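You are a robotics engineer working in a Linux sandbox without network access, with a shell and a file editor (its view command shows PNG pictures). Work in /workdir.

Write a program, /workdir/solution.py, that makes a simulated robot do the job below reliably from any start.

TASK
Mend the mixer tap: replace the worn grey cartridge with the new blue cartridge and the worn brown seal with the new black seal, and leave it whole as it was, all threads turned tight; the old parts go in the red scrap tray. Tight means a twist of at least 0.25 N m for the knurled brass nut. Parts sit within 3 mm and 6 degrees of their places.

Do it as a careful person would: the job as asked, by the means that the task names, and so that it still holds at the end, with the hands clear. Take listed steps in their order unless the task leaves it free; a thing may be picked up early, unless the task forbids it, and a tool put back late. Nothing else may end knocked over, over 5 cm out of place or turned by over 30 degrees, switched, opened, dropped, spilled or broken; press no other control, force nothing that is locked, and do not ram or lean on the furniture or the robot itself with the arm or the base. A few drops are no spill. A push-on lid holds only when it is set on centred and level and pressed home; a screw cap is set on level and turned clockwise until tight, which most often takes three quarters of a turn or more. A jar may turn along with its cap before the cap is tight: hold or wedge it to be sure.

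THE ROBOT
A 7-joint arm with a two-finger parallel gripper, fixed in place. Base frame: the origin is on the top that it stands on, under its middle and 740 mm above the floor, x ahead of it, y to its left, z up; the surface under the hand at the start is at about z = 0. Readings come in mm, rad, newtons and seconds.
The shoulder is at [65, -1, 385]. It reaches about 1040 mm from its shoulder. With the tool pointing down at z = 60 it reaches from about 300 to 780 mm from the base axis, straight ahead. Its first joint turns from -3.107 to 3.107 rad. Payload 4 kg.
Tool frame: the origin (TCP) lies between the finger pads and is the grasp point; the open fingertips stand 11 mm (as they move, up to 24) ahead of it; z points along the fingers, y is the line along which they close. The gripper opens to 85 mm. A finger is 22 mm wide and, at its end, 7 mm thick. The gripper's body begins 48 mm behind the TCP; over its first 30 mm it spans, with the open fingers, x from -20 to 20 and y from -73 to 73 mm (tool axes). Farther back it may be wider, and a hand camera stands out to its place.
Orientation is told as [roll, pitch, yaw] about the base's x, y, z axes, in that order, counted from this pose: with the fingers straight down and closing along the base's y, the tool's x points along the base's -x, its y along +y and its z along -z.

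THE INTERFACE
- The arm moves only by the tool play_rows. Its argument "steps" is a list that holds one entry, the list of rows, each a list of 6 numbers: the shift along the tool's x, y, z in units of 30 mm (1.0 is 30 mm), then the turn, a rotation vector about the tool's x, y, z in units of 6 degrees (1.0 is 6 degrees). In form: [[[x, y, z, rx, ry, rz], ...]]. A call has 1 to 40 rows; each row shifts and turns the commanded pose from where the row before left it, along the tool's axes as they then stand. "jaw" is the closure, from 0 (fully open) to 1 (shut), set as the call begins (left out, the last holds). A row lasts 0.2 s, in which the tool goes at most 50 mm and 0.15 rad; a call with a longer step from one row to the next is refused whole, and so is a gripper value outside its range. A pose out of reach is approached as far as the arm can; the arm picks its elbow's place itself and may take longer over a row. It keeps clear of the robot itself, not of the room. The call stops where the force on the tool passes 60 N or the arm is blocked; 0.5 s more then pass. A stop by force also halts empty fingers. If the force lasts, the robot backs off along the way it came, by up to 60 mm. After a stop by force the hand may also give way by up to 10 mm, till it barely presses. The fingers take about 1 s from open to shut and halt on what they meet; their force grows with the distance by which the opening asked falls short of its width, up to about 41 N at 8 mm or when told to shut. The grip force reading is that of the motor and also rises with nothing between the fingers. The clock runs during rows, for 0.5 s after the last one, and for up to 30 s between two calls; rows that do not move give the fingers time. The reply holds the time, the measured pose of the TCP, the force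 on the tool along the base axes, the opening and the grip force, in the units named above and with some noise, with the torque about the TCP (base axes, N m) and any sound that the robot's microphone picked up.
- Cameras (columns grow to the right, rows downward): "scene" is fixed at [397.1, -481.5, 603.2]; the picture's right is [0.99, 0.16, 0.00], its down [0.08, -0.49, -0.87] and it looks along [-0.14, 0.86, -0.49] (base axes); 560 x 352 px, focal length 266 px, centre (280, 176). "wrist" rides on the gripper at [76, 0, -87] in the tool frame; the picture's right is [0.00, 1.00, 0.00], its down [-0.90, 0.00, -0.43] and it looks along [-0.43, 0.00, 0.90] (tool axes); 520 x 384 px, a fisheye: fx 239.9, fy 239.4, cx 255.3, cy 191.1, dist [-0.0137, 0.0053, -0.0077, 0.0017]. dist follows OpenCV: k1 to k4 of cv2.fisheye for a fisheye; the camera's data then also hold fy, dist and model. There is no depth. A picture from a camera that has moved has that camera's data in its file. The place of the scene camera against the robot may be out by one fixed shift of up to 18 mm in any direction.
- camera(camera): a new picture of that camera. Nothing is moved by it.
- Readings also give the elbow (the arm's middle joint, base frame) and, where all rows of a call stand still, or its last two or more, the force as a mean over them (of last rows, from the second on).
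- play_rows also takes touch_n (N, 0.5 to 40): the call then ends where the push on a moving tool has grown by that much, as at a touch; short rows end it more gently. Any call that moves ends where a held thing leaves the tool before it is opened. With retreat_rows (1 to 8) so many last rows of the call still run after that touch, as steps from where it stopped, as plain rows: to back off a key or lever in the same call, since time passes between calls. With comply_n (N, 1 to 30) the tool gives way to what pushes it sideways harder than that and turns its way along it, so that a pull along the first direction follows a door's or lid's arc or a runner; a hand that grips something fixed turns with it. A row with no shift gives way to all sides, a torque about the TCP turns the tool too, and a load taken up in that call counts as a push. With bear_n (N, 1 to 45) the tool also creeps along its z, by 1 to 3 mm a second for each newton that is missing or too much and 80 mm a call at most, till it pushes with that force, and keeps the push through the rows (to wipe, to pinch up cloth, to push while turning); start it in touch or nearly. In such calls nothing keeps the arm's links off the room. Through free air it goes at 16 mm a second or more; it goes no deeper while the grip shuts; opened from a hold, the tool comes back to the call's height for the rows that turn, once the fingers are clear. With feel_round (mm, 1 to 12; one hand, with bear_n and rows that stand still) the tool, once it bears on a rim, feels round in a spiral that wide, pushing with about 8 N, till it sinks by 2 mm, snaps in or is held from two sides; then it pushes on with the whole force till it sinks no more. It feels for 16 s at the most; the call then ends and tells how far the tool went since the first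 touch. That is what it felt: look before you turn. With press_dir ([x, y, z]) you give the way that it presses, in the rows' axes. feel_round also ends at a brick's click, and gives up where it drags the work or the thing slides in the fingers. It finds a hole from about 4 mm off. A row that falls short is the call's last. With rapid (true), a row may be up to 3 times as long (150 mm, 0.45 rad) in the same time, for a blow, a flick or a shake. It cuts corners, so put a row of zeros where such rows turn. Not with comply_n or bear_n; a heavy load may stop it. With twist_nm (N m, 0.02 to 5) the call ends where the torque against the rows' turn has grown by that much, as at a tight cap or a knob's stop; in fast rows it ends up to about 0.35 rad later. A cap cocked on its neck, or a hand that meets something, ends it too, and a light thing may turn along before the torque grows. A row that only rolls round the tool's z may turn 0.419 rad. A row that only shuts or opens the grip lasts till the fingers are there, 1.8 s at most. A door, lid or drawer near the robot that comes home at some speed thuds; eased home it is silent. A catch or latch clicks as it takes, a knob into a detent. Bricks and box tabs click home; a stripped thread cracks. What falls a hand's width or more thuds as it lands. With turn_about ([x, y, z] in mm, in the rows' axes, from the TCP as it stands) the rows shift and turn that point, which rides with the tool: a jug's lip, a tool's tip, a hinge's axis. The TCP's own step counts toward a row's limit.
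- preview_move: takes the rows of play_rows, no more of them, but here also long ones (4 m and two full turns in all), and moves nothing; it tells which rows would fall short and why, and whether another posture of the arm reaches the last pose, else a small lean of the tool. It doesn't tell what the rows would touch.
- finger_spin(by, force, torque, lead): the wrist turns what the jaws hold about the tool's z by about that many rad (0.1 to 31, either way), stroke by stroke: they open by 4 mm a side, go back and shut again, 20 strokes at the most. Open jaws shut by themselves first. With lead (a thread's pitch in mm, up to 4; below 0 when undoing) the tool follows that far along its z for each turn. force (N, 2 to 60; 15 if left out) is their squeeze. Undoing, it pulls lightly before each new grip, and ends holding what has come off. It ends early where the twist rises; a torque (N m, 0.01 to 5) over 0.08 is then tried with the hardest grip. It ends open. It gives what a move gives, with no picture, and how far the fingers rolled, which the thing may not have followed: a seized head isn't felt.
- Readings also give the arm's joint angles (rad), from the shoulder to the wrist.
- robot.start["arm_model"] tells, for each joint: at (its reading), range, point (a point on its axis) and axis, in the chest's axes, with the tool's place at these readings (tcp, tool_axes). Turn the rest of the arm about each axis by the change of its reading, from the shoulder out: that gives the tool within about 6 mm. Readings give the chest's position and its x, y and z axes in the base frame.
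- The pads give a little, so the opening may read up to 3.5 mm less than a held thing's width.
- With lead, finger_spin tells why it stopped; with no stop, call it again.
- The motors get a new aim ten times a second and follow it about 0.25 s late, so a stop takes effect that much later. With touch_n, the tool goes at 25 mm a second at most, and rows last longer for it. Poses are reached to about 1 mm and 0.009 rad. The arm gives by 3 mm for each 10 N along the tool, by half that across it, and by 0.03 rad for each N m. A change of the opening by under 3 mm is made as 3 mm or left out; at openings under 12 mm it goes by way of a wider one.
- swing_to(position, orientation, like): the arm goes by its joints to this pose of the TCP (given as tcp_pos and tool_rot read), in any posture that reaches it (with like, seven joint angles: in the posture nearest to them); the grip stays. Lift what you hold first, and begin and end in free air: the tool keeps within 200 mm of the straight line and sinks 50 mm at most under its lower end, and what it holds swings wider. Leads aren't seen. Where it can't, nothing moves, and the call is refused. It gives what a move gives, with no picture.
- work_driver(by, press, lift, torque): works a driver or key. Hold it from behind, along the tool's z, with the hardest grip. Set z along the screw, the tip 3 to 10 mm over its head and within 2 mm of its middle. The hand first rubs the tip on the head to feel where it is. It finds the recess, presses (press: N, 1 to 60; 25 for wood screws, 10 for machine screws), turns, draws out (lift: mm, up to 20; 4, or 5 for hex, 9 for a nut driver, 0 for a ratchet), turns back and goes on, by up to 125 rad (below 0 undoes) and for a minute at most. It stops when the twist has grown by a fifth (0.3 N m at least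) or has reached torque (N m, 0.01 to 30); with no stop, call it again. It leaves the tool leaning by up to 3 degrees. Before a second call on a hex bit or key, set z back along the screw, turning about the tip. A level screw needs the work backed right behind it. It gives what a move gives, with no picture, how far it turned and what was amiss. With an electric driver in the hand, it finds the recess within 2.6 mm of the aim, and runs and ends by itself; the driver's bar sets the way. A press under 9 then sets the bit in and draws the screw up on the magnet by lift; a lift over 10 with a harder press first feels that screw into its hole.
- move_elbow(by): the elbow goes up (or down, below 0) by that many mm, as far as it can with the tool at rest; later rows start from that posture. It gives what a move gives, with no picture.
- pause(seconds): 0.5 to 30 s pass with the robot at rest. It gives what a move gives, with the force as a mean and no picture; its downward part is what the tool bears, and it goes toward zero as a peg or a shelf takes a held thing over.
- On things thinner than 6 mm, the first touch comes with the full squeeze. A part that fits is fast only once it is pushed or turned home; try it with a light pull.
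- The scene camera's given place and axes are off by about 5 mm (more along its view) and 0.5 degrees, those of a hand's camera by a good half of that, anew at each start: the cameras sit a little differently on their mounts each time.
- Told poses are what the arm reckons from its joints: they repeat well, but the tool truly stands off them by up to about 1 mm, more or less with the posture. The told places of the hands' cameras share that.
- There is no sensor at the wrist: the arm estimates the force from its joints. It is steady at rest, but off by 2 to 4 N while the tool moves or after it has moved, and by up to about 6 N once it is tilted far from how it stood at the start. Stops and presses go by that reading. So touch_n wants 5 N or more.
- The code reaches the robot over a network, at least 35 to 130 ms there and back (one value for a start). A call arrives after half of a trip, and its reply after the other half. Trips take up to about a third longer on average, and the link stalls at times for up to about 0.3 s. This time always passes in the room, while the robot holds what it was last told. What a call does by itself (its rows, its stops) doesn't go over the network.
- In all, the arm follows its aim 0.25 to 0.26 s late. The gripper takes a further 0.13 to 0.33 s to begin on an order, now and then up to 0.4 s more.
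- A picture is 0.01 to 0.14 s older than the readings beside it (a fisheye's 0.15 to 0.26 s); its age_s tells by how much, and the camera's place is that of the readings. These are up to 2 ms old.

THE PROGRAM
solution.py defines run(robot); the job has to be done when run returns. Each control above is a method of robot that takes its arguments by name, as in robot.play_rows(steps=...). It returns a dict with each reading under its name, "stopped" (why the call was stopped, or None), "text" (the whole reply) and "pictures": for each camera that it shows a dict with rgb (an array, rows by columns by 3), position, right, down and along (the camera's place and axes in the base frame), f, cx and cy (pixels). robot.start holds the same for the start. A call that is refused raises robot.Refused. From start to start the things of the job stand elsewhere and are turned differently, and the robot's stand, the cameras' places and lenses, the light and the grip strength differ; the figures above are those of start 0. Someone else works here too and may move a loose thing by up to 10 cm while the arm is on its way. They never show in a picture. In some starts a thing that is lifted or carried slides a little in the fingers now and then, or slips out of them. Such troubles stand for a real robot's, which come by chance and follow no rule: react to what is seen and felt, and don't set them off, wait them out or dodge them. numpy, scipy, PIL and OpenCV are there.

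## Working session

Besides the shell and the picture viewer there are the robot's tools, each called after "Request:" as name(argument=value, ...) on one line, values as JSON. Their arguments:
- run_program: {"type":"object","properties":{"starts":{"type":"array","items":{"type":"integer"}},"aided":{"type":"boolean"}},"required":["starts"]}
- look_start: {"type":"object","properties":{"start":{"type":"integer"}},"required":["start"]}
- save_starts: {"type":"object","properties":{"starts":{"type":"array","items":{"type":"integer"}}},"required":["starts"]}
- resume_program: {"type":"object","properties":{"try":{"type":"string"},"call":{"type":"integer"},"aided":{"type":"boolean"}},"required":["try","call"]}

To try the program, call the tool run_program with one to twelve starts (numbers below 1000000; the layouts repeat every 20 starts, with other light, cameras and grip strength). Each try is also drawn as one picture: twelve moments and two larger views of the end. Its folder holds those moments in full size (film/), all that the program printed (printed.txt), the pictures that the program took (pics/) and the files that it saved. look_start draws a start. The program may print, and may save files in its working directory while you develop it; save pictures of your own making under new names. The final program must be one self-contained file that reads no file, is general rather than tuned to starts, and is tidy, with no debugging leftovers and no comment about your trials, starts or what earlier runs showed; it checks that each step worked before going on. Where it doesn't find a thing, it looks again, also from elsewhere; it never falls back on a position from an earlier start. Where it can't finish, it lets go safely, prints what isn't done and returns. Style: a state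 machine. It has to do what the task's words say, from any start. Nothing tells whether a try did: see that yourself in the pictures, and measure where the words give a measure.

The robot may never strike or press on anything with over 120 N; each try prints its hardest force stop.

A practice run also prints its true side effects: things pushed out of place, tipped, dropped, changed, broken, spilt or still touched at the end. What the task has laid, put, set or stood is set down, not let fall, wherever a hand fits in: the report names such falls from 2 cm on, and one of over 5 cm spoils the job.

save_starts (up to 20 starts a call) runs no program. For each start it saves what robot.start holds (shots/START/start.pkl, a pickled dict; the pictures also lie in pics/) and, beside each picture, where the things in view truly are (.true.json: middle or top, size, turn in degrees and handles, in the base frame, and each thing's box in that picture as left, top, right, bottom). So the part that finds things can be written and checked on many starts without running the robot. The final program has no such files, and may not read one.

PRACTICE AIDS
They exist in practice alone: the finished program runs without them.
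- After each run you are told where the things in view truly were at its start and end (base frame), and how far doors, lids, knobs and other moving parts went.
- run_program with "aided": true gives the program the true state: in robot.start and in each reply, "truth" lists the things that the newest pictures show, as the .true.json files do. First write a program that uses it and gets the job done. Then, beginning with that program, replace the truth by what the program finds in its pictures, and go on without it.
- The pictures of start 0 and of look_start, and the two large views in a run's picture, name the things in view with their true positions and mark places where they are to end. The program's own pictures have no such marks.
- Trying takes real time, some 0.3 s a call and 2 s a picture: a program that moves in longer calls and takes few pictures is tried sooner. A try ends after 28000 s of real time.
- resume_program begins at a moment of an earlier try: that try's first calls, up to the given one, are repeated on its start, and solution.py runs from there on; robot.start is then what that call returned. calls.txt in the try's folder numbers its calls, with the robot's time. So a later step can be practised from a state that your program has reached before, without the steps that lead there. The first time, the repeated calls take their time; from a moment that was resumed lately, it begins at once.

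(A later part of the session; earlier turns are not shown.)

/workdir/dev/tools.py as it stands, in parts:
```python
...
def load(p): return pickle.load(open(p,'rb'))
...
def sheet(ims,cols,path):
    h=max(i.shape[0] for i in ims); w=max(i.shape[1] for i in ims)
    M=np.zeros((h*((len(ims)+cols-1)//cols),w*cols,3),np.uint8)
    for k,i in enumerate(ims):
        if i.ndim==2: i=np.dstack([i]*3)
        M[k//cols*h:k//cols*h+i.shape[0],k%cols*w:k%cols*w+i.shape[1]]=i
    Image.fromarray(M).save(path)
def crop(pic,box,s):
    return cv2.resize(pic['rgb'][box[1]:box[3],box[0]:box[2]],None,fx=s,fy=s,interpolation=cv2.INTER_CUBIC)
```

Request:
run_program(starts=[3], aided=true)

```text
start 3: the program ran to its end; ended at 42 s after 40 calls; force stops 0; side effects: wj tap lever is still touched; picture: runs/003_start3/film.png
truly, at the start (base frame, mm): new blue cartridge middle [314.0, 263.0, 40.0], turned -15.0 degrees; new black seal middle [258.0, 278.0, 8.0], turned -15.0 degrees; chrome shroud middle [487.0, 213.0, 87.0], turned -7.0 degrees; mixer handle middle [483.0, 182.0, 119.0], turned -7.0 degrees; red scrap tray top [673.0, 171.0, 4.0], turned -7.0 degrees; tap leaflet middle [513.0, 449.0, 133.0], turned 0.0 degrees; spares tray middle [285.0, 271.0, 8.0], turned -15.0 degrees; red scrap tray middle [673.0, 171.0, 8.0], turned -7.0 degrees
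truly, at the end (base frame, mm): new blue cartridge middle [314.0, 263.0, 40.0], turned -15.0 degrees; new black seal middle [258.0, 278.0, 8.0], turned -15.0 degrees; chrome shroud middle [487.0, 213.0, 87.0], turned -7.0 degrees; mixer handle middle [484.0, 182.0, 169.0], turned -7.0 degrees; red scrap tray top [673.0, 171.0, 4.0], turned -7.0 degrees; tap leaflet middle [513.0, 449.0, 133.0], turned 0.0 degrees; red scrap tray middle [673.0, 171.0, 8.0], turned -7.0 degrees; spares tray middle [285.0, 271.0, 8.0], turned -15.0 degrees
1, -0.02]
width: 42.1
finger_force: 27.5
joint angles: [1.016, 0.937, 0.929, 1.761, -0.92, 0.948, -1.375]
elbow: [247.1, 285.9, 630.1]
joints allow a turn about the tool's z of: [1.92, -6.109]
chest position: [0.1, -0.0, 384.8]
chest axes: [[1.0, 0.0, 0.0], [0.0, 1.0, 0.0], [0.0, 0.0, 1.0]]
up t 34.2 p [487.1, 212.9, 134.0] rot [0.003, 0.0, 1.454] F [-0.7, -0.9, -1.8] T [0.11, -0.14, -0.1] w 42.1 ff 27.2 stop None
up t 35.0 p [487.2, 212.9, 136.5] rot [0.004, 0.0, 1.455] F [0.7, -3.6, -2.4] T [0.46, 0.03, -0.12] w 42.1 ff 27.7 stop None
up t 35.8 p [487.0, 213.1, 139.6] rot [0.004, 0.0, 1.455] F [0.3, 0.1, -3.0] T [-0.1, -0.06, -0.12] w 42.1 ff 27.5 stop None
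up t 36.5 p [487.1, 213.1, 142.3] rot [0.002, 0.0, 1.454] F [0.4, -2.5, -4.6] T [0.2, -0.03, -0.11] w 42.1 ff 27.7 stop None
up t 37.3 p [487.0, 212.9, 144.3] rot [0.003, 0.0, 1.454] F [-0.1, -1.5, -3.0] T [0.06, -0.09, -0.08] w 42.1 ff 27.7 stop None
up t 38.1 p [487.1, 213.1, 146.8] rot [0.003, 0.0, 1.454] F [1.6, -1.0, -2.1] T [-0.01, 0.21, -0.12] w 42.1 ff 27.8 stop None
up t 38.9 p [486.7, 212.8, 149.2] rot [0.003, 0.0, 1.454] F [1.9, -0.9, -0.8] T [0.01, 0.16, -0.13] w 42.1 ff 27.3 stop None
up t 39.6 p [487.2, 212.8, 152.1] rot [0.003, 0.0, 1.454] F [1.4, -0.1, -1.0] T [-0.13, 0.13, -0.13] w 42.1 ff 27.6 stop None
up t 41.4 p [487.6, 213.4, 182.1] rot [0.003, 0.0, 1.456] F [-0.2, -0.7, -0.6] T [0.07, -0.14, -0.17] w 42.1 ff 27.8 stop None
[{'name': 'new blue cartridge', 'centre': [314.0, 263.0, 40.0], 'size': [36.0, 30.0, 72.0], 'yaw': -15.0, 'tilt': 0, 'foot_top_z': [4.0, 76.0]}, {'name': 'new black seal', 'centre': [258.0, 278.0, 8.0], 'size': [33.0, 33.0, 8.0], 'yaw': -15.0, 'tilt': 0, 'foot_top_z': [4.0, 12.0]}, {'name': 'chrome shroud', 'centre': [487.0, 213.0, 87.0], 'size': [51.0, 51.0, 38.0], 'yaw': -7.0, 'tilt': 0, 'foot_top_z': [68.0, 106.0]}, {'name': 'mixer handle', 'centre': [484.0, 182.0, 169.0], 'size': [42.0, 104.0, 25.0], 'yaw': -7.0, 'tilt': 2, 'foot_top_z': [155.0, 183.0]}, {'name': 'red scrap tray', 'top': [673.0, 171.0, 4.0], 'size': [140.0, 100.0], 'yaw': -7.0}, {'name': 'tap leaflet', 'centre': [513.0, 449.0, 133.0], 'size': [420.0, 193.0, 265.0], 'yaw': 0.0, 'tilt': 0, 'foot_top_z': [0.0, 265.0]}, {'name': 'red scrap tray', 'centre': [673.0, 171.0, 8.0], 'size': [150.0, 110.0, 16.0], 'yaw': -7.0, 'tilt': 0, 'foot_top_z': [0.0, 16.0]}, {'name': 'spares tray', 'centre': [285.0, 271.0, 8.0], 'size': [150.0, 110.0, 16.0], 'yaw': -15.0, 'tilt':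 0, 'foot_top_z': [0.0, 16.0]}]
```

```bash
cd /workdir; d=$(ls -d runs/* | tail -1); echo $d; cat $d/printed.txt | cut -c1-2500
```

```text
runs/003_start3
clock: 11.2
tcp_pos: [487.2, 213.5, 199.6]
tool_rot: [-0.003, -0.002, 1.452]
ft_force: [0.8, -1.8, -1.7]
ft_torque: [0.27, 0.1, 0.06]
width: 85.3
finger_force: 0.1
joint angles: [1.073, 0.838, 1.038, 1.723, -0.817, 1.073, -1.447]
elbow: [218.1, 274.2, 662.1]
joints allow a turn about the tool's z of: [1.92, -6.109]
chest position: [0.1, -0.0, 384.8]
chest axes: [[1.0, 0.0, 0.0], [0.0, 1.0, 0.0], [0.0, 0.0, 1.0]]
again t 12.0 p [486.6, 212.0, 199.5] rot [0.003, 0.002, 1.451] F [2.1, -1.1, -1.3] T [0.19, 0.29, -0.02] w 85.3 ff 0.0 stop None
again t 12.8 p [487.3, 213.5, 200.4] rot [-0.003, -0.002, 1.45] F [1.3, -1.4, 1.0] T [0.2, 0.15, -0.02] w 85.3 ff 0.1 stop None
again t 13.6 p [487.3, 212.9, 200.0] rot [0.002, 0.0, 1.443] F [1.2, -4.2, 2.3] T [0.52, 0.18, -0.02] w 85.3 ff 0.1 stop None
again t 14.3 p [487.1, 213.6, 199.9] rot [0.002, 0.0, 1.454] F [1.5, -1.9, 0.9] T [0.22, 0.17, -0.03] w 85.3 ff 0.1 stop None
zero t 15.1 p [487.1, 213.3, 200.0] rot [0.002, 0.0, 1.452] F [1.3, -1.9, 0.9] T [0.23, 0.17, -0.03] w 85.3 ff 0.0 stop None
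zero t 15.9 p [487.1, 213.3, 199.9] rot [0.002, 0.0, 1.452] F [1.3, -2.0, 1.0] T [0.23, 0.15, -0.04] w 85.3 ff 0.1 stop None
zero t 16.7 p [487.1, 213.3, 199.9] rot [0.002, 0.0, 1.452] F [1.3, -1.9, 0.9] T [0.23, 0.15, -0.02] w 85.3 ff 0.0 stop None
x.3 t 17.5 p [487.1, 213.3, 199.9] rot [0.002, 0.0, 1.452] F [1.3, -1.9, 1.0] T [0.23, 0.16, -0.01] w 85.3 ff 0.1 stop None
x.3 t 18.3 p [487.1, 213.3, 199.9] rot [0.002, 0.0, 1.452] F [1.3, -1.8, 1.0] T [0.2, 0.16, -0.02] w 85.3 ff 0.1 stop None
x.3 t 19.0 p [486.7, 212.3, 200.4] rot [0.002, -0.002, 1.452] F [0.8, -0.8, -2.1] T [0.09, 0.01, 0.03] w 85.3 ff 0.0 stop None
x.3 t 19.8 p [486.6, 212.5, 200.0] rot [0.002, 0.0, 1.452] F [1.2, -0.6, -1.7] T [0.07, 0.06, 0.04] w 85.3 ff 0.0 stop None
x.3 t 20.6 p [487.1, 211.6, 199.7] rot [0.002, 0.0, 1.452] F [0.8, 0.1, -2.1] T [-0.08, 0.02, 0.06] w 85.3 ff 0.1 stop None
y.3 t 21.4 p [487.1, 211.6, 199.8] rot [0.002, 0.0, 1.452] F [0.6, 0.3, -2.1] T [-0.08, 0.0, 0.05] w 85.3 ff 0.1 stop None
y.3 t 22.1 p [485.6, 212.2, 199.7] rot [0.002, 0.0, 1.452] F [0.4, -1.2, -3.0] T [0.11, -0.05, 0.06] w 85.3 ff 0.0 stop None
y.3 t 22.9 p [485.7, 212.2, 199.6] rot [0.002, 0.0, 1.452] F [0.5, -1.0, -2.9] T [0.09, -0.04, 0.06] w 85.3 ff 0.1 stop None
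y.3 t 23.7 p [485.6, 212.2, 199.6] rot [0.002, 0.0, 1.452] F [0.4, -1.3, -3.0] T [0.12, -0.06, 0.06] w 85.3 ff 0.0 stop None
y.3 t 24.5 p [485.6, 212.2, 199.6] rot [0.002, 0.0, 1.452] F [0.5, -1.2, -3.1] T [0.11, -0.03, 0.06] w 85.3 ff 0.0 stop None
rx .005 t 25.3 p [485.6, 212.2, 199.6] rot [0.002, 0.0, 1.452] F [0.5, -1.3, -3.0] T [0.13, -0.05, 0.05] w 85.3 ff 0.0 stop None
rx .005 t 26.1 p [485.6, 212.2, 199.7] rot [-0.011, 0.002, 1.452] F [0.1, 0.3, -2.6] T [-0.17, -0.12, 0.0] w 85.3 ff 0.0 stop None
rx .005 t 26.9 p [485.2, 212.1, 199.4] rot [-0.018, -0.002, 1.452] F [0.6, -0.2, -1.5] T [-0.1, 0.01, -0.05] w 85.3 ff 0.1 stop None
rz .005 t 27.6 p [485.3, 212.3, 199.8] rot [-0.018, -0.002, 1.443] F [0.6, -0.6, -0.5] T [-0.06, -0.04, -0.06] w 85.3 ff 0.1 stop None
rz .005 t 28.4 p [485.3, 212.2, 199.6] rot [-0.018, -0.002, 1.443] F [0.8, -0.6, -0.6] T [-0.06, -0.02, -0.06] w 85.3 ff 0.0 stop None
rz .005 t 29.2 p [485.3, 212.2, 199.6] rot [-0.017, -0.002, 1.435] F [1.3, -1.4, 0.1] T [0.07, 0.06, -0.02] w 85.3 ff 0.2 stop None
down t 30.2 p [486.5, 212.6, 130.2] rot [0.002, 0.002, 1.445] F [1.7, -2.7, -2.3] T [0.35, 0.16, 0.02] w 85.3 ff 0.2 stop None
down t 31.1 p [487.2, 212.9, 132.0] rot [0.002, 0.0, 1.454] F [-0.9, -1.9, -1.5] T [0.24, -0.19, -0.01] w 85.3 ff 0.1 stop None
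grip t 33.4 p [486.9, 212.9, 132.2] rot [0.004, 0.0, 1.456] F [-0.5, -1.7, -0.9] T [0.19, -0.11, -0.02] w 42.1 ff 27.5 stop None
clock: 33.4
tcp_pos: [486.9, 212.9, 132.2]
tool_rot: [0.004, 0.0, 1.456]
ft_force: [-0.5, -1.7, -0.9]
mean force: [-0.74, -1.87, -1.12]
ft_torque: [0.19, -0.11, -0.02]
width: 42.1
finger_force: 27.5
joint angles: [1.016, 0.937, 0.929, 1.761, -0.92, 0.948, -1.375]
elbow: [247.1, 285.9, 630.1]
joints allow a turn about the tool's z of: [1.92, -6.109]
chest position: [0.1, -0.0, 384.8]
chest axes: [[1.0, 0.0, 0.0], [0.0, 1.0, 0.0], [0.0, 0.0, 1.0]]
up t 34.2 p [487.1, 212.9, 134.0] rot [0.003, 0.0, 1.454] F [-0.7, -0.9, -1.8] T [0.11, -0.14, -0.1] w 42.1 ff 27.2 stop None
up t 35.0 p [487.2, 212.9, 136.5] rot [0.004, 0.0, 1.455] F [0.7, -3.6, -2.4] T [0.46, 0.03, -0.12] w 42.1 ff 27.7 stop None
up t 35.8 p [487.0, 213.1, 139.6] rot [0.004, 0.0, 1.455] F [0.3, 0.1, -3.0] T [-0.1, -0.06, -0.12] w 42.1 ff 27.5 stop None
up t 36.5 p [487.1, 213.1, 142.3] rot [0.002, 0.0, 1.454] F [0.4, -2.5, -4.6] T [0.2, -0.03, -0.11] w 42.1 ff 27.7 stop None
up t 37.3 p [487.0, 212.9, 144.3] rot [0.003, 0.0, 1.454] F [-0.1, -1.5, -3.0] T [0.06, -0.09, -0.08] w 42.1 ff 27.7 stop None
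up t 38.1 p [487.1, 213.1, 146.8] rot [0.003, 0.0, 1.454] F [1.6, -1.0, -2.1] T [-0.01, 0.21, -0.12] w 42.1 ff 27.8 stop None
up t 38.9 p [486.7, 212.8, 149.2] rot [0.003, 0.0, 1.454] F [1.9, -0.9, -0.8] T [0.01, 0.16, -0.13] w 42.1 ff 27.3 stop None
up t 39.6 p [487.2, 212.8, 152.1] rot [0.003, 0.0, 1.454] F [1.4, -0.1, -1.0] T [-0.13, 0.13, -0.13] w 42.1 ff 27.6 stop None
up t 41.4 p [487.6, 213.4, 182.1] rot [0.003, 0.0, 1.456] F [-0.2, -0.7, -0.6] T [0.07, -0.14, -0.17] w 42.1 ff 27.8 stop None
[{'name': 'new blue cartridge', 'centre': [314.0, 263.0, 40.0], 'size': [36.0, 30.0, 72.0], 'yaw': -15.0, 'tilt': 0, 'foot_top_z': [4.0, 76.0]}, {'name': 'new black seal', 'centre': [258.0, 278.0, 8.0], 'size': [33.0, 33.0, 8.0], 'yaw': -15.0, 'tilt': 0, 'foot_top_z': [4.0, 12.0]}, {'name': 'chrome shroud', 'centre': [487.0, 213.0, 87.0], 'size': [51.0, 51.0, 38.0], 'yaw': -7.0, 'tilt': 0, 'foot_top_z': [68.0, 106.0]}, {'name': 'mixer handle', 'centre': [484.0, 182.0, 169.0], 'size': [42.0, 104.0, 25.0], 'yaw': -7.0, 'tilt': 2, 'foot_top_z': [155.0, 183.0]}, {'name': 'red scrap tray', 'top': [673.0, 171.0, 4.0], 'size': [140.0, 100.0], 'yaw': -7.0}, {'name': 'tap leaflet', 'centre': [513.0, 449.0, 133.0], 'size': [420.0, 193.0, 265.0], 'yaw': 0.0, 'tilt': 0, 'foot_top_z': [0.0, 265.0]}, {'name': 'red scrap tray', 'centre': [673.0, 171.0, 8.0], 'size': [150.0, 110.0, 16.0], 'yaw': -7.0, 'tilt': 0, 'foot_top_z': [0.0, 16.0]}, {'name': 'spares tray', 'centre': [285.0, 271.0, 8.0], 'size': [150.0, 110.0, 16.0], 'yaw': -15.0, 'tilt': 0, 'foot_top_z': [0.0, 16.0]}]
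```

```bash
cd /workdir/dev && python3 -c "
import pickle,json,numpy as np,math
for s in range(20):
    d=pickle.load(open(f'../shots/{s}/start.pkl','rb'))
    seen={}
    for c in ('scene','wrist'):
        for t in json.load(open(f'../shots/{s}/pics/000_{c}.true.json'))['things']:
            seen.setdefault(t['name'],t)
    T=seen['chrome shroud']; c=np.array(T['centre'][:2]); a=math.radians(T['yaw']); R=np.array([[math.cos(a),math.sin(a)],[-math.sin(a),math.cos(a)]])
    f=lambda p:(R@(np.array(p[:2])-c)).round().astype(int).tolist()
    tray=(np.array(seen['new blue cartridge']['centre'])+seen['new black seal']['centre'])/2
    L=seen.get('tap leaflet'); B=seen.get('basin mixer box')
    print(s,'base',f([0,0]),'r',int(np.hypot(*c)),'spares',f(tray),seen['new black seal']['yaw']-T['yaw'],'r',int(np.hypot(*seen['new black seal']['centre'][:2])),'scrap',f(seen['red scrap tray']['top']),int(np.hypot(*seen['red scrap tray']['top'][:2])),'leaf',L and (f(L['centre']),L['yaw']-T['yaw']),'box',B and f(B['centre']),'tcp',f(d['tcp_pos']),d['tcp_pos'][2],'q7',d['joint angles'][6],d['joint angles'][2])
"
cat > base.py <<'EOF'
import math, pickle, json
import numpy as np
import cv2
from scipy.spatial.transform import Rotation as Rot

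R0 = np.diag([-1.0, 1.0, -1.0])
def rpy2R(rpy): return Rot.from_euler('xyz', rpy).as_matrix() @ R0
def R2rpy(R): return Rot.from_matrix(R @ R0).as_euler('xyz')
def down(yaw): return rpy2R([0, 0, yaw])
def wrap(a): return (a + math.pi) % (2 * math.pi) - math.pi
def tip(w):
    y = 37.6 - (85 - w) / 2
    return 11 + (math.sqrt(57.1 ** 2 - y * y) - 43) * 13 / 14.1

class Arm:
    def __init__(s, robot):
        s.r = robot; s.last = robot.start; s.n = 0; s.truth = {}
        s.note(robot.start); s.sync()
    def sync(s):
        s.cp, s.cR = s.p, s.R
    def note(s, rep):
        if 'tcp_pos' in rep: s.last = rep
        tr = rep.get('truth')
        if tr:
            for t in (tr['things'] if isinstance(tr, dict) else tr): s.truth[t['name']] = t
        return rep
    @property
    def p(s): return np.array(s.last['tcp_pos'], float)
    @property
    def R(s): return rpy2R(s.last['tool_rot'])
    def rows(s, p, R, step=40.0, turn=0.14):
        p0, Ra = s.cp, s.cR
        rv = Rot.from_matrix(Ra.T @ R).as_rotvec()
        d = np.asarray(p, float) - p0
        n = max(1, int(math.ceil(max(np.linalg.norm(d) / step, np.linalg.norm(rv) / turn))))
        out = []
        for i in range(n):
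            Ri = Ra @ Rot.from_rotvec(rv * i / n).as_matrix()
            out.append([*(Ri.T @ d / n / 30.0), *(rv / n / math.radians(6))])
        return [[float(v) for v in r] for r in out]
    def play(s, rows, **kw):
        rep = s.note(s.r.play_rows(steps=[rows], **kw))
        for r in rows:
            s.cp = s.cp + s.cR @ (np.array(r[:3]) * 30); s.cR = s.cR @ Rot.from_rotvec(np.array(r[3:]) * math.radians(6)).as_matrix()
        if rep['stopped'] or 'bear_n' in kw or 'comply_n' in kw: s.sync()
        return rep
    def move(s, p, R=None, step=40.0, turn=0.14, hold=0, **kw):
        rows = s.rows(p, s.cR if R is None else R, step, turn) + [[0.0] * 6] * hold
        while rows:
            rep = s.play(rows[:40], **kw); rows = rows[40:]
            if rep['stopped']: break
        return rep
    def z(s, z, **kw): return s.move([s.cp[0], s.cp[1], z], **kw)
    def jaw(s, w, n=1):
        return s.play([[0.0] * 6] * n, jaw=float(np.clip(1 - w / 85.0, 0, 1)))
    def show(s, tag=''):
        l = s.last
        print(tag, 't', l['clock'], 'p', l['tcp_pos'], 'e', (s.p - s.cp).round(1), 'rot', l['tool_rot'], 'F', l['ft_force'], 'T', l['ft_torque'], 'w', l['width'], 'ff', l['finger_force'], l['stopped'] or '')
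    def extra(s):
        skip = ('clock', 'tcp_pos', 'tool_rot', 'ft_', 'width', 'finger_force', 'elbow', 'chest', 'mean force')
        print('   |', ' | '.join(l for l in s.last['text'].split('\n') if not l.startswith(skip)))
    def snap(s, name, cam='wrist'):
        rep = s.note(s.r.camera(camera=cam))
        pic = rep['pictures'][cam]
        d = dict(pic); d['tcp'] = s.last['tcp_pos']; d['rot'] = s.last['tool_rot']; d['truth'] = rep.get('truth'); d['width'] = s.last['width']
        pickle.dump(d, open(f'{name}.pkl', 'wb'))
        return pic
    def tell(s, *skip):
        for t in s.last.get('truth') or []:
            if not any(k in t['name'] for k in ('tray', 'leaflet', 'box') + skip): print('   ', {k: v for k, v in t.items()})
EOF
cat > e3.py <<'EOF'
def run(robot):
    a = Arm(robot)
    c = np.array([487., 213, 0]); ty = math.radians(-7)
    ex = np.array([math.cos(ty), math.sin(ty), 0]); ey = np.array([-math.sin(ty), math.cos(ty), 0]); ez = np.array([0, 0, 1.])
    at = lambda x, y, z: c + x * ex + y * ey + z * ez
    a.move(at(130, -170, 182)); a.show('park')
    a.z(45); a.z(15, touch_n=6, step=2); a.show('touch'); a.extra()
    a.jaw(60); a.z(90); a.snap('hp'); a.tell('new')
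    a.z(180); a.move(at(0, 0, 180)); a.z(130); a.snap('s0'); a.tell('new')
    a.jaw(85)
    a.z(96); a.jaw(0); a.show('grip')
    for i in range(6):
        a.play([[0, 0, -1.5 / 30, 0, 0, 0]]); a.show('up')
    a.z(170, step=8); a.show('up'); a.snap('s1'); a.tell('new')
    a.move(at(50, -170, 170)); a.z(45); a.z(15, touch_n=6, step=2); a.show('touch'); a.extra()
    a.jaw(70); a.z(90); a.snap('sp'); a.tell('new')
    a.z(180); a.move(at(0, 0, 180)); a.z(130); a.snap('n0'); a.tell('new'); a.extra()
EOF
cat base.py e3.py > ../solution.py
```

```text
0 base [-541, -124] r 555 spares [-187, -124] -12.0 r 326 scrap [190, -22] 738 leaf ([56, 208], -15.0) box None tcp [-185, 167] 373.0 q7 1.58 -0.098
1 base [-512, -267] r 577 spares [-170, -35] -8.0 r 391 scrap [190, -21] 744 leaf ([-99, 240], -17.0) box None tcp [-197, 51] 349.9 q7 2.176 -0.106
2 base [-513, -274] r 581 spares [-172, -123] -1.0 r 346 scrap [191, -21] 747 leaf ([-38, 190], -8.0) box None tcp [-69, 40] 300.9 q7 -2.601 0.935
3 base [-457, -271] r 531 spares [-207, 33] -8.0 r 379 scrap [190, -19] 694 leaf ([-3, 237], 7.0) box None tcp [-85, 119] 326.4 q7 2.314 -0.152
4 base [492, -270] r 560 spares [-237, -67] -6.0 r 784 scrap [189, -21] 391 leaf None box None tcp [-15, -146] 396.7 q7 2.4 -0.157
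5 base [-529, -153] r 550 spares [-163, -136] -36.0 r 344 scrap [190, -20] 730 leaf ([65, 223], 2.0) box [-489, 263] tcp [-231, 198] 387.2 q7 2.016 -0.07
6 base [-527, -201] r 564 spares [-130, -137] -26.0 r 379 scrap [190, -20] 739 leaf None box None tcp [-56, -404] 378.3 q7 -2.443 0.447
7 base [-496, -281] r 569 spares [-223, -19] -9.0 r 361 scrap [190, -19] 733 leaf ([-80, 248], 19.0) box [-491, 258] tcp [-263, 117] 376.8 q7 2.037 -0.063
8 base [-547, -116] r 558 spares [-184, -103] -30.0 r 338 scrap [190, -19] 743 leaf None box None tcp [-51, -82] 402.4 q7 2.272 -0.112
9 base [-512, -263] r 575 spares [-201, -73] -33.0 r 353 scrap [190, -19] 742 leaf ([26, 231], 14.0) box [-491, 257] tcp [-288, 139] 325.6 q7 1.052 -0.394
10 base [-534, -221] r 577 spares [-155, -149] -13.0 r 359 scrap [190, -20] 751 leaf None box None tcp [-35, -192] 309.8 q7 2.512 -1.281
11 base [-522, -253] r 580 spares [-152, -100] 24.0 r 371 scrap [191, -19] 750 leaf ([-91, 255], 18.0) box None tcp [-166, 59] 322.6 q7 2.3 -0.087
12 base [-513, -284] r 586 spares [-217, -74] 22.0 r 334 scrap [190, -19] 751 leaf None box None tcp [-20, -423] 353.3 q7 -2.618 0.773
13 base [-507, -270] r 574 spares [-126, -153] -21.0 r 375 scrap [190, -19] 740 leaf ([-68, 245], -9.0) box [-492, 259] tcp [-227, 168] 311.0 q7 1.962 -0.129
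14 base [-465, -231] r 518 spares [-200, 39] -15.0 r 363 scrap [190, -20] 687 leaf None box None tcp [51, -327] 340.9 q7 -2.704 0.808
15 base [-481, -127] r 497 spares [-219, -133] -18.0 r 235 scrap [189, -21] 678 leaf None box None tcp [-42, -264] 388.6 q7 -1.792 0.073
16 base [-531, -238] r 581 spares [-215, -30] 11.0 r 350 scrap [190, -19] 753 leaf ([100, 229], 17.0) box None tcp [-132, 131] 370.9 q7 2.67 -0.927
17 base [-475, -251] r 536 spares [-214, -50] 6.0 r 305 scrap [190, -20] 703 leaf None box None tcp [36, -157] 376.1 q7 2.609 -0.967
18 base [-526, -240] r 578 spares [-196, -48] 39.0 r 352 scrap [190, -19] 749 leaf ([-90, 278], -7.0) box [-490, 259] tcp [-296, 216] 350.1 q7 1.901 -0.077
19 base [-535, -146] r 554 spares [-204, -39] 8.0 r 319 scrap [190, -20] 735 leaf ([21, 243], 0.0) box None tcp [-98, 176] 321.6 q7 2.381 -0.417
```

Request:
resume_program(try="003_start3", call=40, aided=true)

```text
start 3: the program ran to its end; ended at 80 s after 31 calls; force stops 0; side effects: none; picture: runs/004_start3/film.png
truly, at the start (base frame, mm): new blue cartridge middle [314.0, 263.0, 40.0], turned -15.0 degrees; new black seal middle [258.0, 278.0, 8.0], turned -15.0 degrees; chrome shroud middle [487.0, 213.0, 87.0], turned -7.0 degrees; mixer handle middle [483.0, 182.0, 119.0], turned -7.0 degrees; red scrap tray top [673.0, 171.0, 4.0], turned -7.0 degrees; tap leaflet middle [513.0, 449.0, 133.0], turned 0.0 degrees; spares tray middle [285.0, 271.0, 8.0], turned -15.0 degrees; red scrap tray middle [673.0, 171.0, 8.0], turned -7.0 degrees
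truly, at the end (base frame, mm): new blue cartridge middle [314.0, 263.0, 40.0], turned -15.0 degrees; new black seal middle [258.0, 278.0, 8.0], turned -15.0 degrees; chrome shroud middle [516.0, 38.0, 19.0], turned -7.0 degrees; mixer handle middle [591.0, -3.0, 13.0], turned -7.0 degrees; knurled brass nut middle [487.0, 213.0, 85.0], turned -7.0 degrees; worn grey cartridge middle [487.0, 213.0, 89.0], turned -7.0 degrees; red scrap tray top [673.0, 171.0, 4.0], turned -7.0 degrees; red scrap tray middle [673.0, 171.0, 8.0], turned -7.0 degrees; tap leaflet middle [513.0, 449.0, 133.0], turned 0.0 degrees; spares tray middle [285.0, 271.0, 8.0], turned -15.0 degrees
p [486.1, 212.6, 101.5] e [-0.9 -0.4 -0.5] rot [0.0, 0.0, 1.454] F [0.8, -1.8, -2.2] T [0.28, 0.07, -0.02] w 50.8 ff 27.0 
up t 62.5 p [486.0, 212.3, 104.0] e [-1.  -0.7  0.5] rot [0.0, 0.0, 1.454] F [0.1, -1.0, -2.8] T [0.19, -0.03, -0.01] w 50.8 ff 27.8 
up t 63.3 p [486.0, 212.2, 104.7] e [-1.  -0.8 -0.3] rot [0.0, 0.002, 1.454] F [1.4, -1.2, -2.4] T [0.19, 0.13, 0.02] w 50.8 ff 27.8 
up t 65.7 p [485.9, 212.2, 169.8] e [-1.1 -0.8 -0.2] rot [0.0, 0.0, 1.454] F [-1.0, -2.4, -0.6] T [0.33, -0.29, -0.07] w 50.8 ff 27.3 
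    {'name': 'chrome shroud', 'centre': [486.0, 213.0, 161.0], 'size': [51.0, 51.0, 38.0], 'yaw': -7.0, 'tilt': 0, 'foot_top_z': [142.0, 180.0]}
    {'name': 'mixer handle', 'centre': [591.0, -3.0, 13.0], 'size': [42.0, 104.0, 25.0], 'yaw': -7.0, 'tilt': 0, 'foot_top_z': [0.0, 25.0]}
    {'name': 'worn grey cartridge', 'centre': [487.0, 213.0, 89.0], 'size': [36.0, 30.0, 72.0], 'yaw': -7.0, 'tilt': 0, 'foot_top_z': [53.0, 125.0]}
touch t 73.0 p [516.3, 37.7, 27.6] e [0. 0. 0.] rot [0.0, 0.0, 1.452] F [2.2, 0.6, 1.6] T [-0.1, 0.29, 0.07] w 50.8 ff 27.8 stopped in row 11: the force on the tool changed by as much as was asked; the commanded pose now lies on the row's line, as far along as the tool got
   | joint angles: [0.55, 1.084, 0.738, 1.836, -1.129, 0.716, -0.826] | joints allow a turn about the tool's z of: [2.269, -5.76] | stopped in row 11: the force on the tool changed by as much as was asked; the commanded pose now lies on the row's line, as far along as the tool got
    {'name': 'chrome shroud', 'centre': [516.0, 38.0, 19.0], 'size': [51.0, 51.0, 38.0], 'yaw': -7.0, 'tilt': 0, 'foot_top_z': [0.0, 38.0]}
    {'name': 'mixer handle', 'centre': [591.0, -3.0, 13.0], 'size': [42.0, 104.0, 25.0], 'yaw': -7.0, 'tilt': 0, 'foot_top_z': [0.0, 25.0]}
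    {'name': 'knurled brass nut', 'centre': [487.0, 213.0, 85.0], 'size': [45.0, 45.0, 32.0], 'yaw': -7.0, 'tilt': 0, 'foot_top_z': [69.0, 101.0]}
    {'name': 'worn grey cartridge', 'centre': [487.0, 213.0, 89.0], 'size': [36.0, 30.0, 72.0], 'yaw': -7.0, 'tilt': 0, 'foot_top_z': [53.0, 125.0]}
    {'name': 'chrome shroud', 'centre': [516.0, 38.0, 19.0], 'size': [51.0, 51.0, 38.0], 'yaw': -7.0, 'tilt': 0, 'foot_top_z': [0.0, 38.0]}
    {'name': 'mixer handle', 'centre': [591.0, -3.0, 13.0], 'size': [42.0, 104.0, 25.0], 'yaw': -7.0, 'tilt': 0, 'foot_top_z': [0.0, 25.0]}
   | joint angles: [1.014, 0.935, 0.92, 1.77, -0.92, 0.934, -1.375] | joints allow a turn about the tool's z of: [1.92, -6.109]
```

```bash
cd /workdir/dev; grep -v "^    {" ../runs/004_start3/printed.txt | head -12 | cut -c1-170; python3 -c "
from tools import *
r='../runs/004_start3/'
ims=[crop(load(r+n+'.pkl'),(170,70,340,290),2.4) for n in ('hp','s0','s1','sp','n0')]
sheet(ims,5,'/tmp/b.png')
"
```

```text
park t 43.3 p [594.2, 27.4, 181.1] e [-1.1 -1.  -0.9] rot [0.0, -0.003, 1.447] F [0.1, -2.2, -3.3] T [0.41, -0.05, -0.1] w 42.1 ff 26.7 
touch t 47.7 p [595.1, 27.9, 25.7] e [0. 0. 0.] rot [-0.002, -0.003, 1.447] F [2.7, -1.0, 0.6] T [-0.14, 0.4, 0.08] w 42.1 ff 27.1 stopped in row 12: the force on the too
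   | joint angles: [0.489, 1.183, 0.796, 1.543, -1.035, 0.88, -0.997] | joints allow a turn about the tool's z of: [2.094, -5.585] | stopped in row 12: the force on the t
grip t 58.6 p [486.1, 212.0, 95.8] e [-0.9 -1.  -0.2] rot [0.0, 0.002, 1.454] F [2.5, -0.5, -0.4] T [0.12, 0.33, 0.04] w 50.8 ff 27.2 
up t 59.4 p [486.1, 212.2, 97.6] e [-0.9 -0.8  0.1] rot [0.0, 0.0, 1.452] F [2.6, -1.3, 0.5] T [0.19, 0.24, -0.04] w 50.8 ff 28.0 
up t 60.2 p [486.3, 212.2, 98.7] e [-0.7 -0.8 -0.3] rot [0.0, 0.0, 1.454] F [2.6, -2.0, 0.1] T [0.29, 0.28, -0.07] w 50.8 ff 27.8 
up t 60.9 p [486.1, 212.5, 100.6] e [-0.9 -0.5  0.1] rot [0.0, 0.0, 1.454] F [1.2, -2.1, -1.1] T [0.26, 0.1, -0.02] w 50.8 ff 27.5 
up t 61.7 p [486.1, 212.6, 101.5] e [-0.9 -0.4 -0.5] rot [0.0, 0.0, 1.454] F [0.8, -1.8, -2.2] T [0.28, 0.07, -0.02] w 50.8 ff 27.0 
up t 62.5 p [486.0, 212.3, 104.0] e [-1.  -0.7  0.5] rot [0.0, 0.0, 1.454] F [0.1, -1.0, -2.8] T [0.19, -0.03, -0.01] w 50.8 ff 27.8 
up t 63.3 p [486.0, 212.2, 104.7] e [-1.  -0.8 -0.3] rot [0.0, 0.002, 1.454] F [1.4, -1.2, -2.4] T [0.19, 0.13, 0.02] w 50.8 ff 27.8 
up t 65.7 p [485.9, 212.2, 169.8] e [-1.1 -0.8 -0.2] rot [0.0, 0.0, 1.454] F [-1.0, -2.4, -0.6] T [0.33, -0.29, -0.07] w 50.8 ff 27.3 
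touch t 73.0 p [516.3, 37.7, 27.6] e [0. 0. 0.] rot [0.0, 0.0, 1.452] F [2.2, 0.6, 1.6] T [-0.1, 0.29, 0.07] w 50.8 ff 27.8 stopped in row 11: the force on the tool chang
```

View /tmp/b.png

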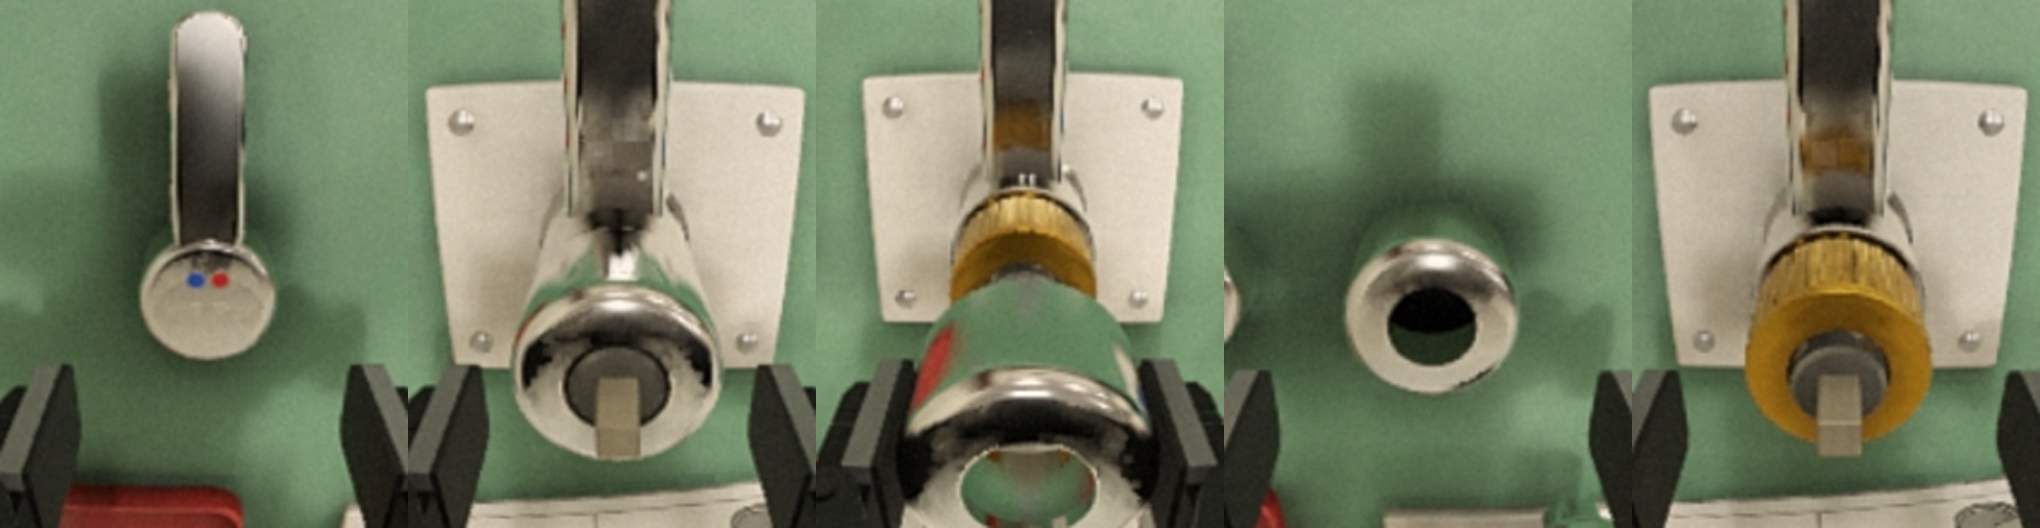

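```bash
cd /workdir/dev && cat > fr.py <<'EOF'
c = np.array([487., 213, 0]); ty = math.radians(-7)
ex = np.array([math.cos(ty), math.sin(ty), 0]); ey = np.array([-math.sin(ty), math.cos(ty), 0]); ez = np.array([0, 0, 1.])
at = lambda x, y, z: c + x * ex + y * ey + z * ez
Y = ty + math.pi / 2
def goto(a, p, yaw=None):
    a.move(p, down(Y if yaw is None else yaw))
EOF
cat > e4.py <<'EOF'
def run(robot):
    a = Arm(robot)
    goto(a, at(0, 0, 99)); a.jaw(0); a.show('grip')
    for i in range(5):
        rep = a.note(robot.finger_spin(by=-3.14, force=40, lead=-2.0)); a.sync(); a.show('spin'); a.extra()
        a.snap(f'n{i}'); a.tell('new', 'shroud', 'handle', 'cartridge')
        if a.last['width'] < 46: break
EOF
cat base.py fr.py e4.py > ../solution.py
```

```text
(no output)
```

Request:
resume_program(try="004_start3", call=71, aided=true)

```text
start 3: the program ran to its end; ended at 207 s after 12 calls; force stops 0; side effects: none; picture: runs/005_start3/film.png
truly, at the start (base frame, mm): new blue cartridge middle [314.0, 263.0, 40.0], turned -15.0 degrees; new black seal middle [258.0, 278.0, 8.0], turned -15.0 degrees; chrome shroud middle [487.0, 213.0, 87.0], turned -7.0 degrees; mixer handle middle [483.0, 182.0, 119.0], turned -7.0 degrees; red scrap tray top [673.0, 171.0, 4.0], turned -7.0 degrees; tap leaflet middle [513.0, 449.0, 133.0], turned 0.0 degrees; spares tray middle [285.0, 271.0, 8.0], turned -15.0 degrees; red scrap tray middle [673.0, 171.0, 8.0], turned -7.0 degrees
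truly, at the end (base frame, mm): new blue cartridge middle [314.0, 263.0, 40.0], turned -15.0 degrees; new black seal middle [258.0, 278.0, 8.0], turned -15.0 degrees; chrome shroud middle [516.0, 38.0, 19.0], turned -7.0 degrees; mixer handle middle [591.0, -3.0, 13.0], turned -7.0 degrees; knurled brass nut middle [487.0, 213.0, 89.0], turned 175.0 degrees; worn grey cartridge middle [487.0, 213.0, 89.0], turned -7.0 degrees; red scrap tray top [673.0, 171.0, 4.0], turned -7.0 degrees; red scrap tray middle [673.0, 171.0, 8.0], turned -7.0 degrees; tap leaflet middle [513.0, 449.0, 133.0], turned 0.0 degrees; spares tray middle [285.0, 271.0, 8.0], turned -15.0 degrees
grip t 82.6 p [486.7, 213.4, 99.5] e [-0.3  0.4  0.5] rot [0.002, 0.0, 1.445] F [-2.8, -1.1, 1.4] T [0.2, -0.24, -0.01] w 44.8 ff 28.0 
spin t 102.7 p [486.1, 211.8, 99.9] e [0. 0. 0.] rot [0.017, 0.004, -1.716] F [1.3, -0.1, -0.4] T [-0.09, 0.18, -0.03] w 67.2 ff 0.1 
   | joint angles: [0.496, 0.806, 0.052, 1.777, -0.061, 0.545, 1.018] | fingers rolled: -3.142 | strokes: 3
    {'name': 'knurled brass nut', 'centre': [487.0, 213.0, 86.0], 'size': [45.0, 45.0, 32.0], 'yaw': 173.0, 'tilt': 0, 'foot_top_z': [70.0, 102.0]}
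spin t 128.6 p [486.4, 212.4, 101.1] e [0. 0. 0.] rot [0.01, 0.009, -1.711] F [0.1, 0.8, -1.7] T [-0.19, -0.02, -0.12] w 67.2 ff 0.1 
   | joint angles: [0.415, 0.81, -0.066, 1.768, 0.089, 0.553, 0.895] | fingers rolled: -3.142 | strokes: 3
    {'name': 'knurled brass nut', 'centre': [487.0, 213.0, 86.0], 'size': [45.0, 45.0, 32.0], 'yaw': -6.0, 'tilt': 0, 'foot_top_z': [70.0, 102.0]}
spin t 154.3 p [486.4, 212.5, 102.3] e [0. 0. 0.] rot [0.016, 0.014, -1.705] F [0.1, -1.0, -2.1] T [0.01, 0.11, 0.01] w 67.2 ff 0.1 
   | joint angles: [0.372, 0.81, -0.131, 1.773, 0.178, 0.548, 0.822] | fingers rolled: -3.142 | strokes: 3
    {'name': 'knurled brass nut', 'centre': [487.0, 213.0, 87.0], 'size': [45.0, 45.0, 32.0], 'yaw': 174.0, 'tilt': 0, 'foot_top_z': [71.0, 103.0]}
spin t 180.9 p [486.3, 213.1, 103.5] e [0. 0. 0.] rot [0.021, 0.014, -1.705] F [0.3, -1.8, 0.5] T [0.3, 0.04, 0.1] w 67.2 ff 0.1 
   | joint angles: [0.349, 0.81, -0.171, 1.777, 0.239, 0.55, 0.766] | fingers rolled: -3.142 | strokes: 3
    {'name': 'knurled brass nut', 'centre': [487.0, 213.0, 88.0], 'size': [45.0, 45.0, 32.0], 'yaw': -5.0, 'tilt': 0, 'foot_top_z': [72.0, 104.0]}
spin t 206.7 p [486.2, 213.0, 104.5] e [0. 0. 0.] rot [0.021, 0.016, -1.7] F [0.2, -1.0, 0.2] T [0.1, 0.1, -0.05] w 67.2 ff 0.1 
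   | joint angles: [0.325, 0.812, -0.208, 1.777, 0.284, 0.557, 0.733] | fingers rolled: -3.142 | strokes: 3
    {'name': 'knurled brass nut', 'centre': [487.0, 213.0, 89.0], 'size': [45.0, 45.0, 32.0], 'yaw': 175.0, 'tilt': 0, 'foot_top_z': [73.0, 105.0]}
```

```bash
cd /workdir/dev && cat > e5.py <<'EOF'
def roll(a, ang, dz=0.0, per=0.3, **kw):
    n = int(math.ceil(abs(ang) / per))
    return a.play([[0, 0, -dz / n / 30, 0, 0, -ang / n / math.radians(6)]] * n, **kw)
def run(robot):
    a = Arm(robot)
    z = 103.5
    goto(a, at(0, 0, z), Y - math.pi)
    for i in range(8):
        a.jaw(0); a.show('grip')
        done = False
        for j in range(2):
            roll(a, math.pi / 2, 1.5 / 4); z += 1.5 / 4; a.show('roll')
            a.z(z + 4, touch_n=10, step=1); a.show('pull')
            if not a.last['stopped'] and a.last['ft_force'][2] > -6: done = True; break
            goto(a, at(0, 0, z), Y - math.pi + (j + 1) * math.pi / 2)
        if done: break
        a.jaw(60); roll(a, -math.pi, per=0.41); goto(a, at(0, 0, z), Y - math.pi)
    print(i, j)
    a.z(170, step=8); a.show('up'); goto(a, at(0, 0, 170), Y - 1); goto(a, at(0, 0, 170)); a.snap('n1'); a.tell('new', 'shroud', 'handle')
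    a.move(at(-30, -190, 170)); a.z(45); a.z(15, touch_n=6, step=2); a.show('touch')
    a.jaw(70); a.z(90); a.snap('np')
    a.z(180); a.move(at(0, 0, 180)); a.z(130); a.snap('w0'); a.move(at(0, -30, 110), jaw=0.0); a.snap('w1'); a.tell('new', 'shroud', 'handle')
EOF
cat base.py fr.py e5.py > ../solution.py
```

```text
(no output)
```

Request:
resume_program(try="005_start3", call=83, aided=true)

```text
start 3: the program ran to its end; ended at 270 s after 43 calls; force stops 0; side effects: none; picture: runs/006_start3/film.png
truly, at the start (base frame, mm): new blue cartridge middle [314.0, 263.0, 40.0], turned -15.0 degrees; new black seal middle [258.0, 278.0, 8.0], turned -15.0 degrees; chrome shroud middle [487.0, 213.0, 87.0], turned -7.0 degrees; mixer handle middle [483.0, 182.0, 119.0], turned -7.0 degrees; red scrap tray top [673.0, 171.0, 4.0], turned -7.0 degrees; tap leaflet middle [513.0, 449.0, 133.0], turned 0.0 degrees; spares tray middle [285.0, 271.0, 8.0], turned -15.0 degrees; red scrap tray middle [673.0, 171.0, 8.0], turned -7.0 degrees
truly, at the end (base frame, mm): new blue cartridge middle [314.0, 263.0, 40.0], turned -15.0 degrees; new black seal middle [258.0, 278.0, 8.0], turned -15.0 degrees; pressure ring middle [487.0, 213.0, 94.0], turned -7.0 degrees; chrome shroud middle [516.0, 38.0, 19.0], turned -7.0 degrees; mixer handle middle [591.0, -3.0, 13.0], turned -7.0 degrees; knurled brass nut middle [442.0, 74.0, 16.0], turned 2.0 degrees; worn grey cartridge middle [487.0, 213.0, 89.0], turned -7.0 degrees; red scrap tray top [673.0, 171.0, 4.0], turned -7.0 degrees; tap leaflet middle [513.0, 449.0, 133.0], turned 0.0 degrees; red scrap tray middle [673.0, 171.0, 8.0], turned -7.0 degrees; spares tray middle [285.0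, 271.0, 8.0], turned -15.0 degrees
 rot [0.002, -0.001, -1.705] F [2.9, -1.1, -1.4] T [-0.03, -0.04, 0.18] w 44.8 ff 28.1 
roll t 229.1 p [486.7, 212.8, 104.1] e [-0.3 -0.2 -0.5] rot [0.0, -0.007, -0.133] F [3.1, -0.9, 0.4] T [0.07, -0.09, 0.02] w 44.8 ff 27.0 
pull t 230.5 p [486.7, 212.8, 104.1] e [-0.3 -0.2 -4.5] rot [-0.002, -0.005, -0.132] F [5.9, -0.7, -7.6] T [0.07, -0.13, 0.05] w 44.8 ff 27.0 
roll t 233.3 p [486.4, 212.8, 104.7] e [-0.6 -0.2 -0.3] rot [-0.005, 0.0, 1.433] F [3.8, 0.3, -2.1] T [0.14, 0.1, -0.05] w 44.8 ff 27.3 
pull t 234.7 p [486.4, 212.8, 104.7] e [-0.6 -0.2 -4.3] rot [-0.005, 0.0, 1.435] F [6.6, 1.9, -10.3] T [0.2, 0.02, -0.01] w 44.8 ff 27.1 
grip t 242.9 p [486.8, 213.3, 104.9] e [-0.2  0.3 -0.1] rot [0.0, 0.001, -1.705] F [4.6, -1.2, -0.7] T [0.15, 0.14, 0.05] w 44.8 ff 27.8 
roll t 244.7 p [486.0, 213.0, 105.5] e [-1.   0.   0.1] rot [-0.002, -0.005, -0.131] F [0.2, -1.9, 1.1] T [0.2, -0.21, 0.09] w 44.8 ff 27.3 
pull t 246.4 p [486.0, 213.0, 105.5] e [0. 0. 0.] rot [0.0, -0.005, -0.132] F [0.0, -1.7, 0.8] T [0.19, -0.15, 0.09] w 44.8 ff 27.5 stopped in row 4: the force on the tool changed by as much as was asked; the commanded pose now lies on the row's line, as far along as the tool got
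roll t 250.2 p [486.4, 212.0, 105.7] e [-0.6 -1.  -0. ] rot [-0.002, 0.0, 1.433] F [2.1, 1.6, -0.3] T [0.13, -0.03, -0.04] w 44.8 ff 27.2 
pull t 251.6 p [486.4, 212.0, 105.7] e [-0.6 -1.  -4. ] rot [-0.002, -0.002, 1.433] F [1.6, 1.6, -3.8] T [0.18, -0.12, -0.03] w 44.8 ff 27.8 
2 1
up t 253.8 p [485.8, 211.5, 168.9] e [-1.2 -1.5 -1.1] rot [0.002, 0.002, 1.433] F [1.6, 0.6, -1.9] T [-0.03, 0.19, -0.03] w 44.3 ff 26.7 
    {'name': 'knurled brass nut', 'centre': [486.0, 214.0, 141.0], 'size': [45.0, 45.0, 32.0], 'yaw': 0.0, 'tilt': 0, 'foot_top_z': [125.0, 157.0]}
    {'name': 'worn grey cartridge', 'centre': [487.0, 213.0, 89.0], 'size': [36.0, 30.0, 72.0], 'yaw': -7.0, 'tilt': 0, 'foot_top_z': [53.0, 125.0]}
touch t 262.5 p [440.5, 72.2, 144.8] e [  6.4  44.1 129.8] rot [0.003, 0.011, 1.414] F [0.0, 0.7, -2.2] T [-0.08, -0.1, 0.11] w 44.3 ff 26.5 
    {'name': 'pressure ring', 'centre': [487.0, 213.0, 94.0], 'size': [35.0, 35.0, 7.0], 'yaw': -7.0, 'tilt': 0, 'foot_top_z': [91.0, 98.0]}
    {'name': 'knurled brass nut', 'centre': [442.0, 74.0, 16.0], 'size': [45.0, 45.0, 32.0], 'yaw': 2.0, 'tilt': 0, 'foot_top_z': [0.0, 32.0]}
    {'name': 'worn grey cartridge', 'centre': [487.0, 213.0, 89.0], 'size': [36.0, 30.0, 72.0], 'yaw': -7.0, 'tilt': 0, 'foot_top_z': [53.0, 125.0]}
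```

```bash
cd /workdir/dev; grep -v "^    {" ../runs/006_start3/printed.txt | head -22 | cut -c1-150; python3 -c "
from tools import *
r='../runs/006_start3/'
ims=[crop(load(r+n+'.pkl'),(185,130,325,320),3) for n in ('n1','np','w0','w1')]
sheet(ims,4,'/tmp/b.png')
"
```

```text
grip t 209.5 p [486.8, 212.9, 103.6] e [-0.2 -0.1  0.1] rot [0.002, 0.006, -1.693] F [-0.3, -0.4, -0.5] T [0.05, -0.05, -0.05] w 44.8 ff 27.4 
roll t 211.4 p [486.5, 212.8, 104.0] e [-0.5 -0.2  0.1] rot [0.0, -0.005, -0.115] F [-2.5, -0.5, -0.5] T [-0.14, 0.11, 0.08] w 44.8 ff 27.2 
pull t 213.0 p [486.5, 212.8, 104.0] e [0. 0. 0.] rot [0.0, -0.004, -0.121] F [-1.4, -0.3, -0.7] T [-0.16, 0.2, 0.15] w 44.8 ff 27.1 stopped in row 4:
roll t 217.6 p [486.6, 212.8, 104.4] e [-0.4 -0.2  0.2] rot [-0.006, -0.002, 1.431] F [-1.3, 2.4, -0.1] T [-0.02, -0.09, -0.05] w 44.8 ff 27.2 
pull t 219.0 p [486.6, 212.8, 104.4] e [-0.4 -0.2 -3.8] rot [-0.005, -0.002, 1.438] F [1.9, 1.5, -7.3] T [0.1, -0.25, -0.12] w 44.8 ff 27.7 
grip t 227.3 p [486.5, 212.6, 103.7] e [-0.5 -0.4 -0.5] rot [0.002, -0.001, -1.705] F [2.9, -1.1, -1.4] T [-0.03, -0.04, 0.18] w 44.8 ff 28.1 
roll t 229.1 p [486.7, 212.8, 104.1] e [-0.3 -0.2 -0.5] rot [0.0, -0.007, -0.133] F [3.1, -0.9, 0.4] T [0.07, -0.09, 0.02] w 44.8 ff 27.0 
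pull t 230.5 p [486.7, 212.8, 104.1] e [-0.3 -0.2 -4.5] rot [-0.002, -0.005, -0.132] F [5.9, -0.7, -7.6] T [0.07, -0.13, 0.05] w 44.8 ff 27.0 
roll t 233.3 p [486.4, 212.8, 104.7] e [-0.6 -0.2 -0.3] rot [-0.005, 0.0, 1.433] F [3.8, 0.3, -2.1] T [0.14, 0.1, -0.05] w 44.8 ff 27.3 
pull t 234.7 p [486.4, 212.8, 104.7] e [-0.6 -0.2 -4.3] rot [-0.005, 0.0, 1.435] F [6.6, 1.9, -10.3] T [0.2, 0.02, -0.01] w 44.8 ff 27.1 
grip t 242.9 p [486.8, 213.3, 104.9] e [-0.2  0.3 -0.1] rot [0.0, 0.001, -1.705] F [4.6, -1.2, -0.7] T [0.15, 0.14, 0.05] w 44.8 ff 27.8 
roll t 244.7 p [486.0, 213.0, 105.5] e [-1.   0.   0.1] rot [-0.002, -0.005, -0.131] F [0.2, -1.9, 1.1] T [0.2, -0.21, 0.09] w 44.8 ff 27.3 
pull t 246.4 p [486.0, 213.0, 105.5] e [0. 0. 0.] rot [0.0, -0.005, -0.132] F [0.0, -1.7, 0.8] T [0.19, -0.15, 0.09] w 44.8 ff 27.5 stopped in row 4: 
roll t 250.2 p [486.4, 212.0, 105.7] e [-0.6 -1.  -0. ] rot [-0.002, 0.0, 1.433] F [2.1, 1.6, -0.3] T [0.13, -0.03, -0.04] w 44.8 ff 27.2 
pull t 251.6 p [486.4, 212.0, 105.7] e [-0.6 -1.  -4. ] rot [-0.002, -0.002, 1.433] F [1.6, 1.6, -3.8] T [0.18, -0.12, -0.03] w 44.8 ff 27.8 
2 1
up t 253.8 p [485.8, 211.5, 168.9] e [-1.2 -1.5 -1.1] rot [0.002, 0.002, 1.433] F [1.6, 0.6, -1.9] T [-0.03, 0.19, -0.03] w 44.3 ff 26.7 
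touch t 262.5 p [440.5, 72.2, 144.8] e [  6.4  44.1 129.8] rot [0.003, 0.011, 1.414] F [0.0, 0.7, -2.2] T [-0.08, -0.1, 0.11] w 44.3 ff 26.5 
```

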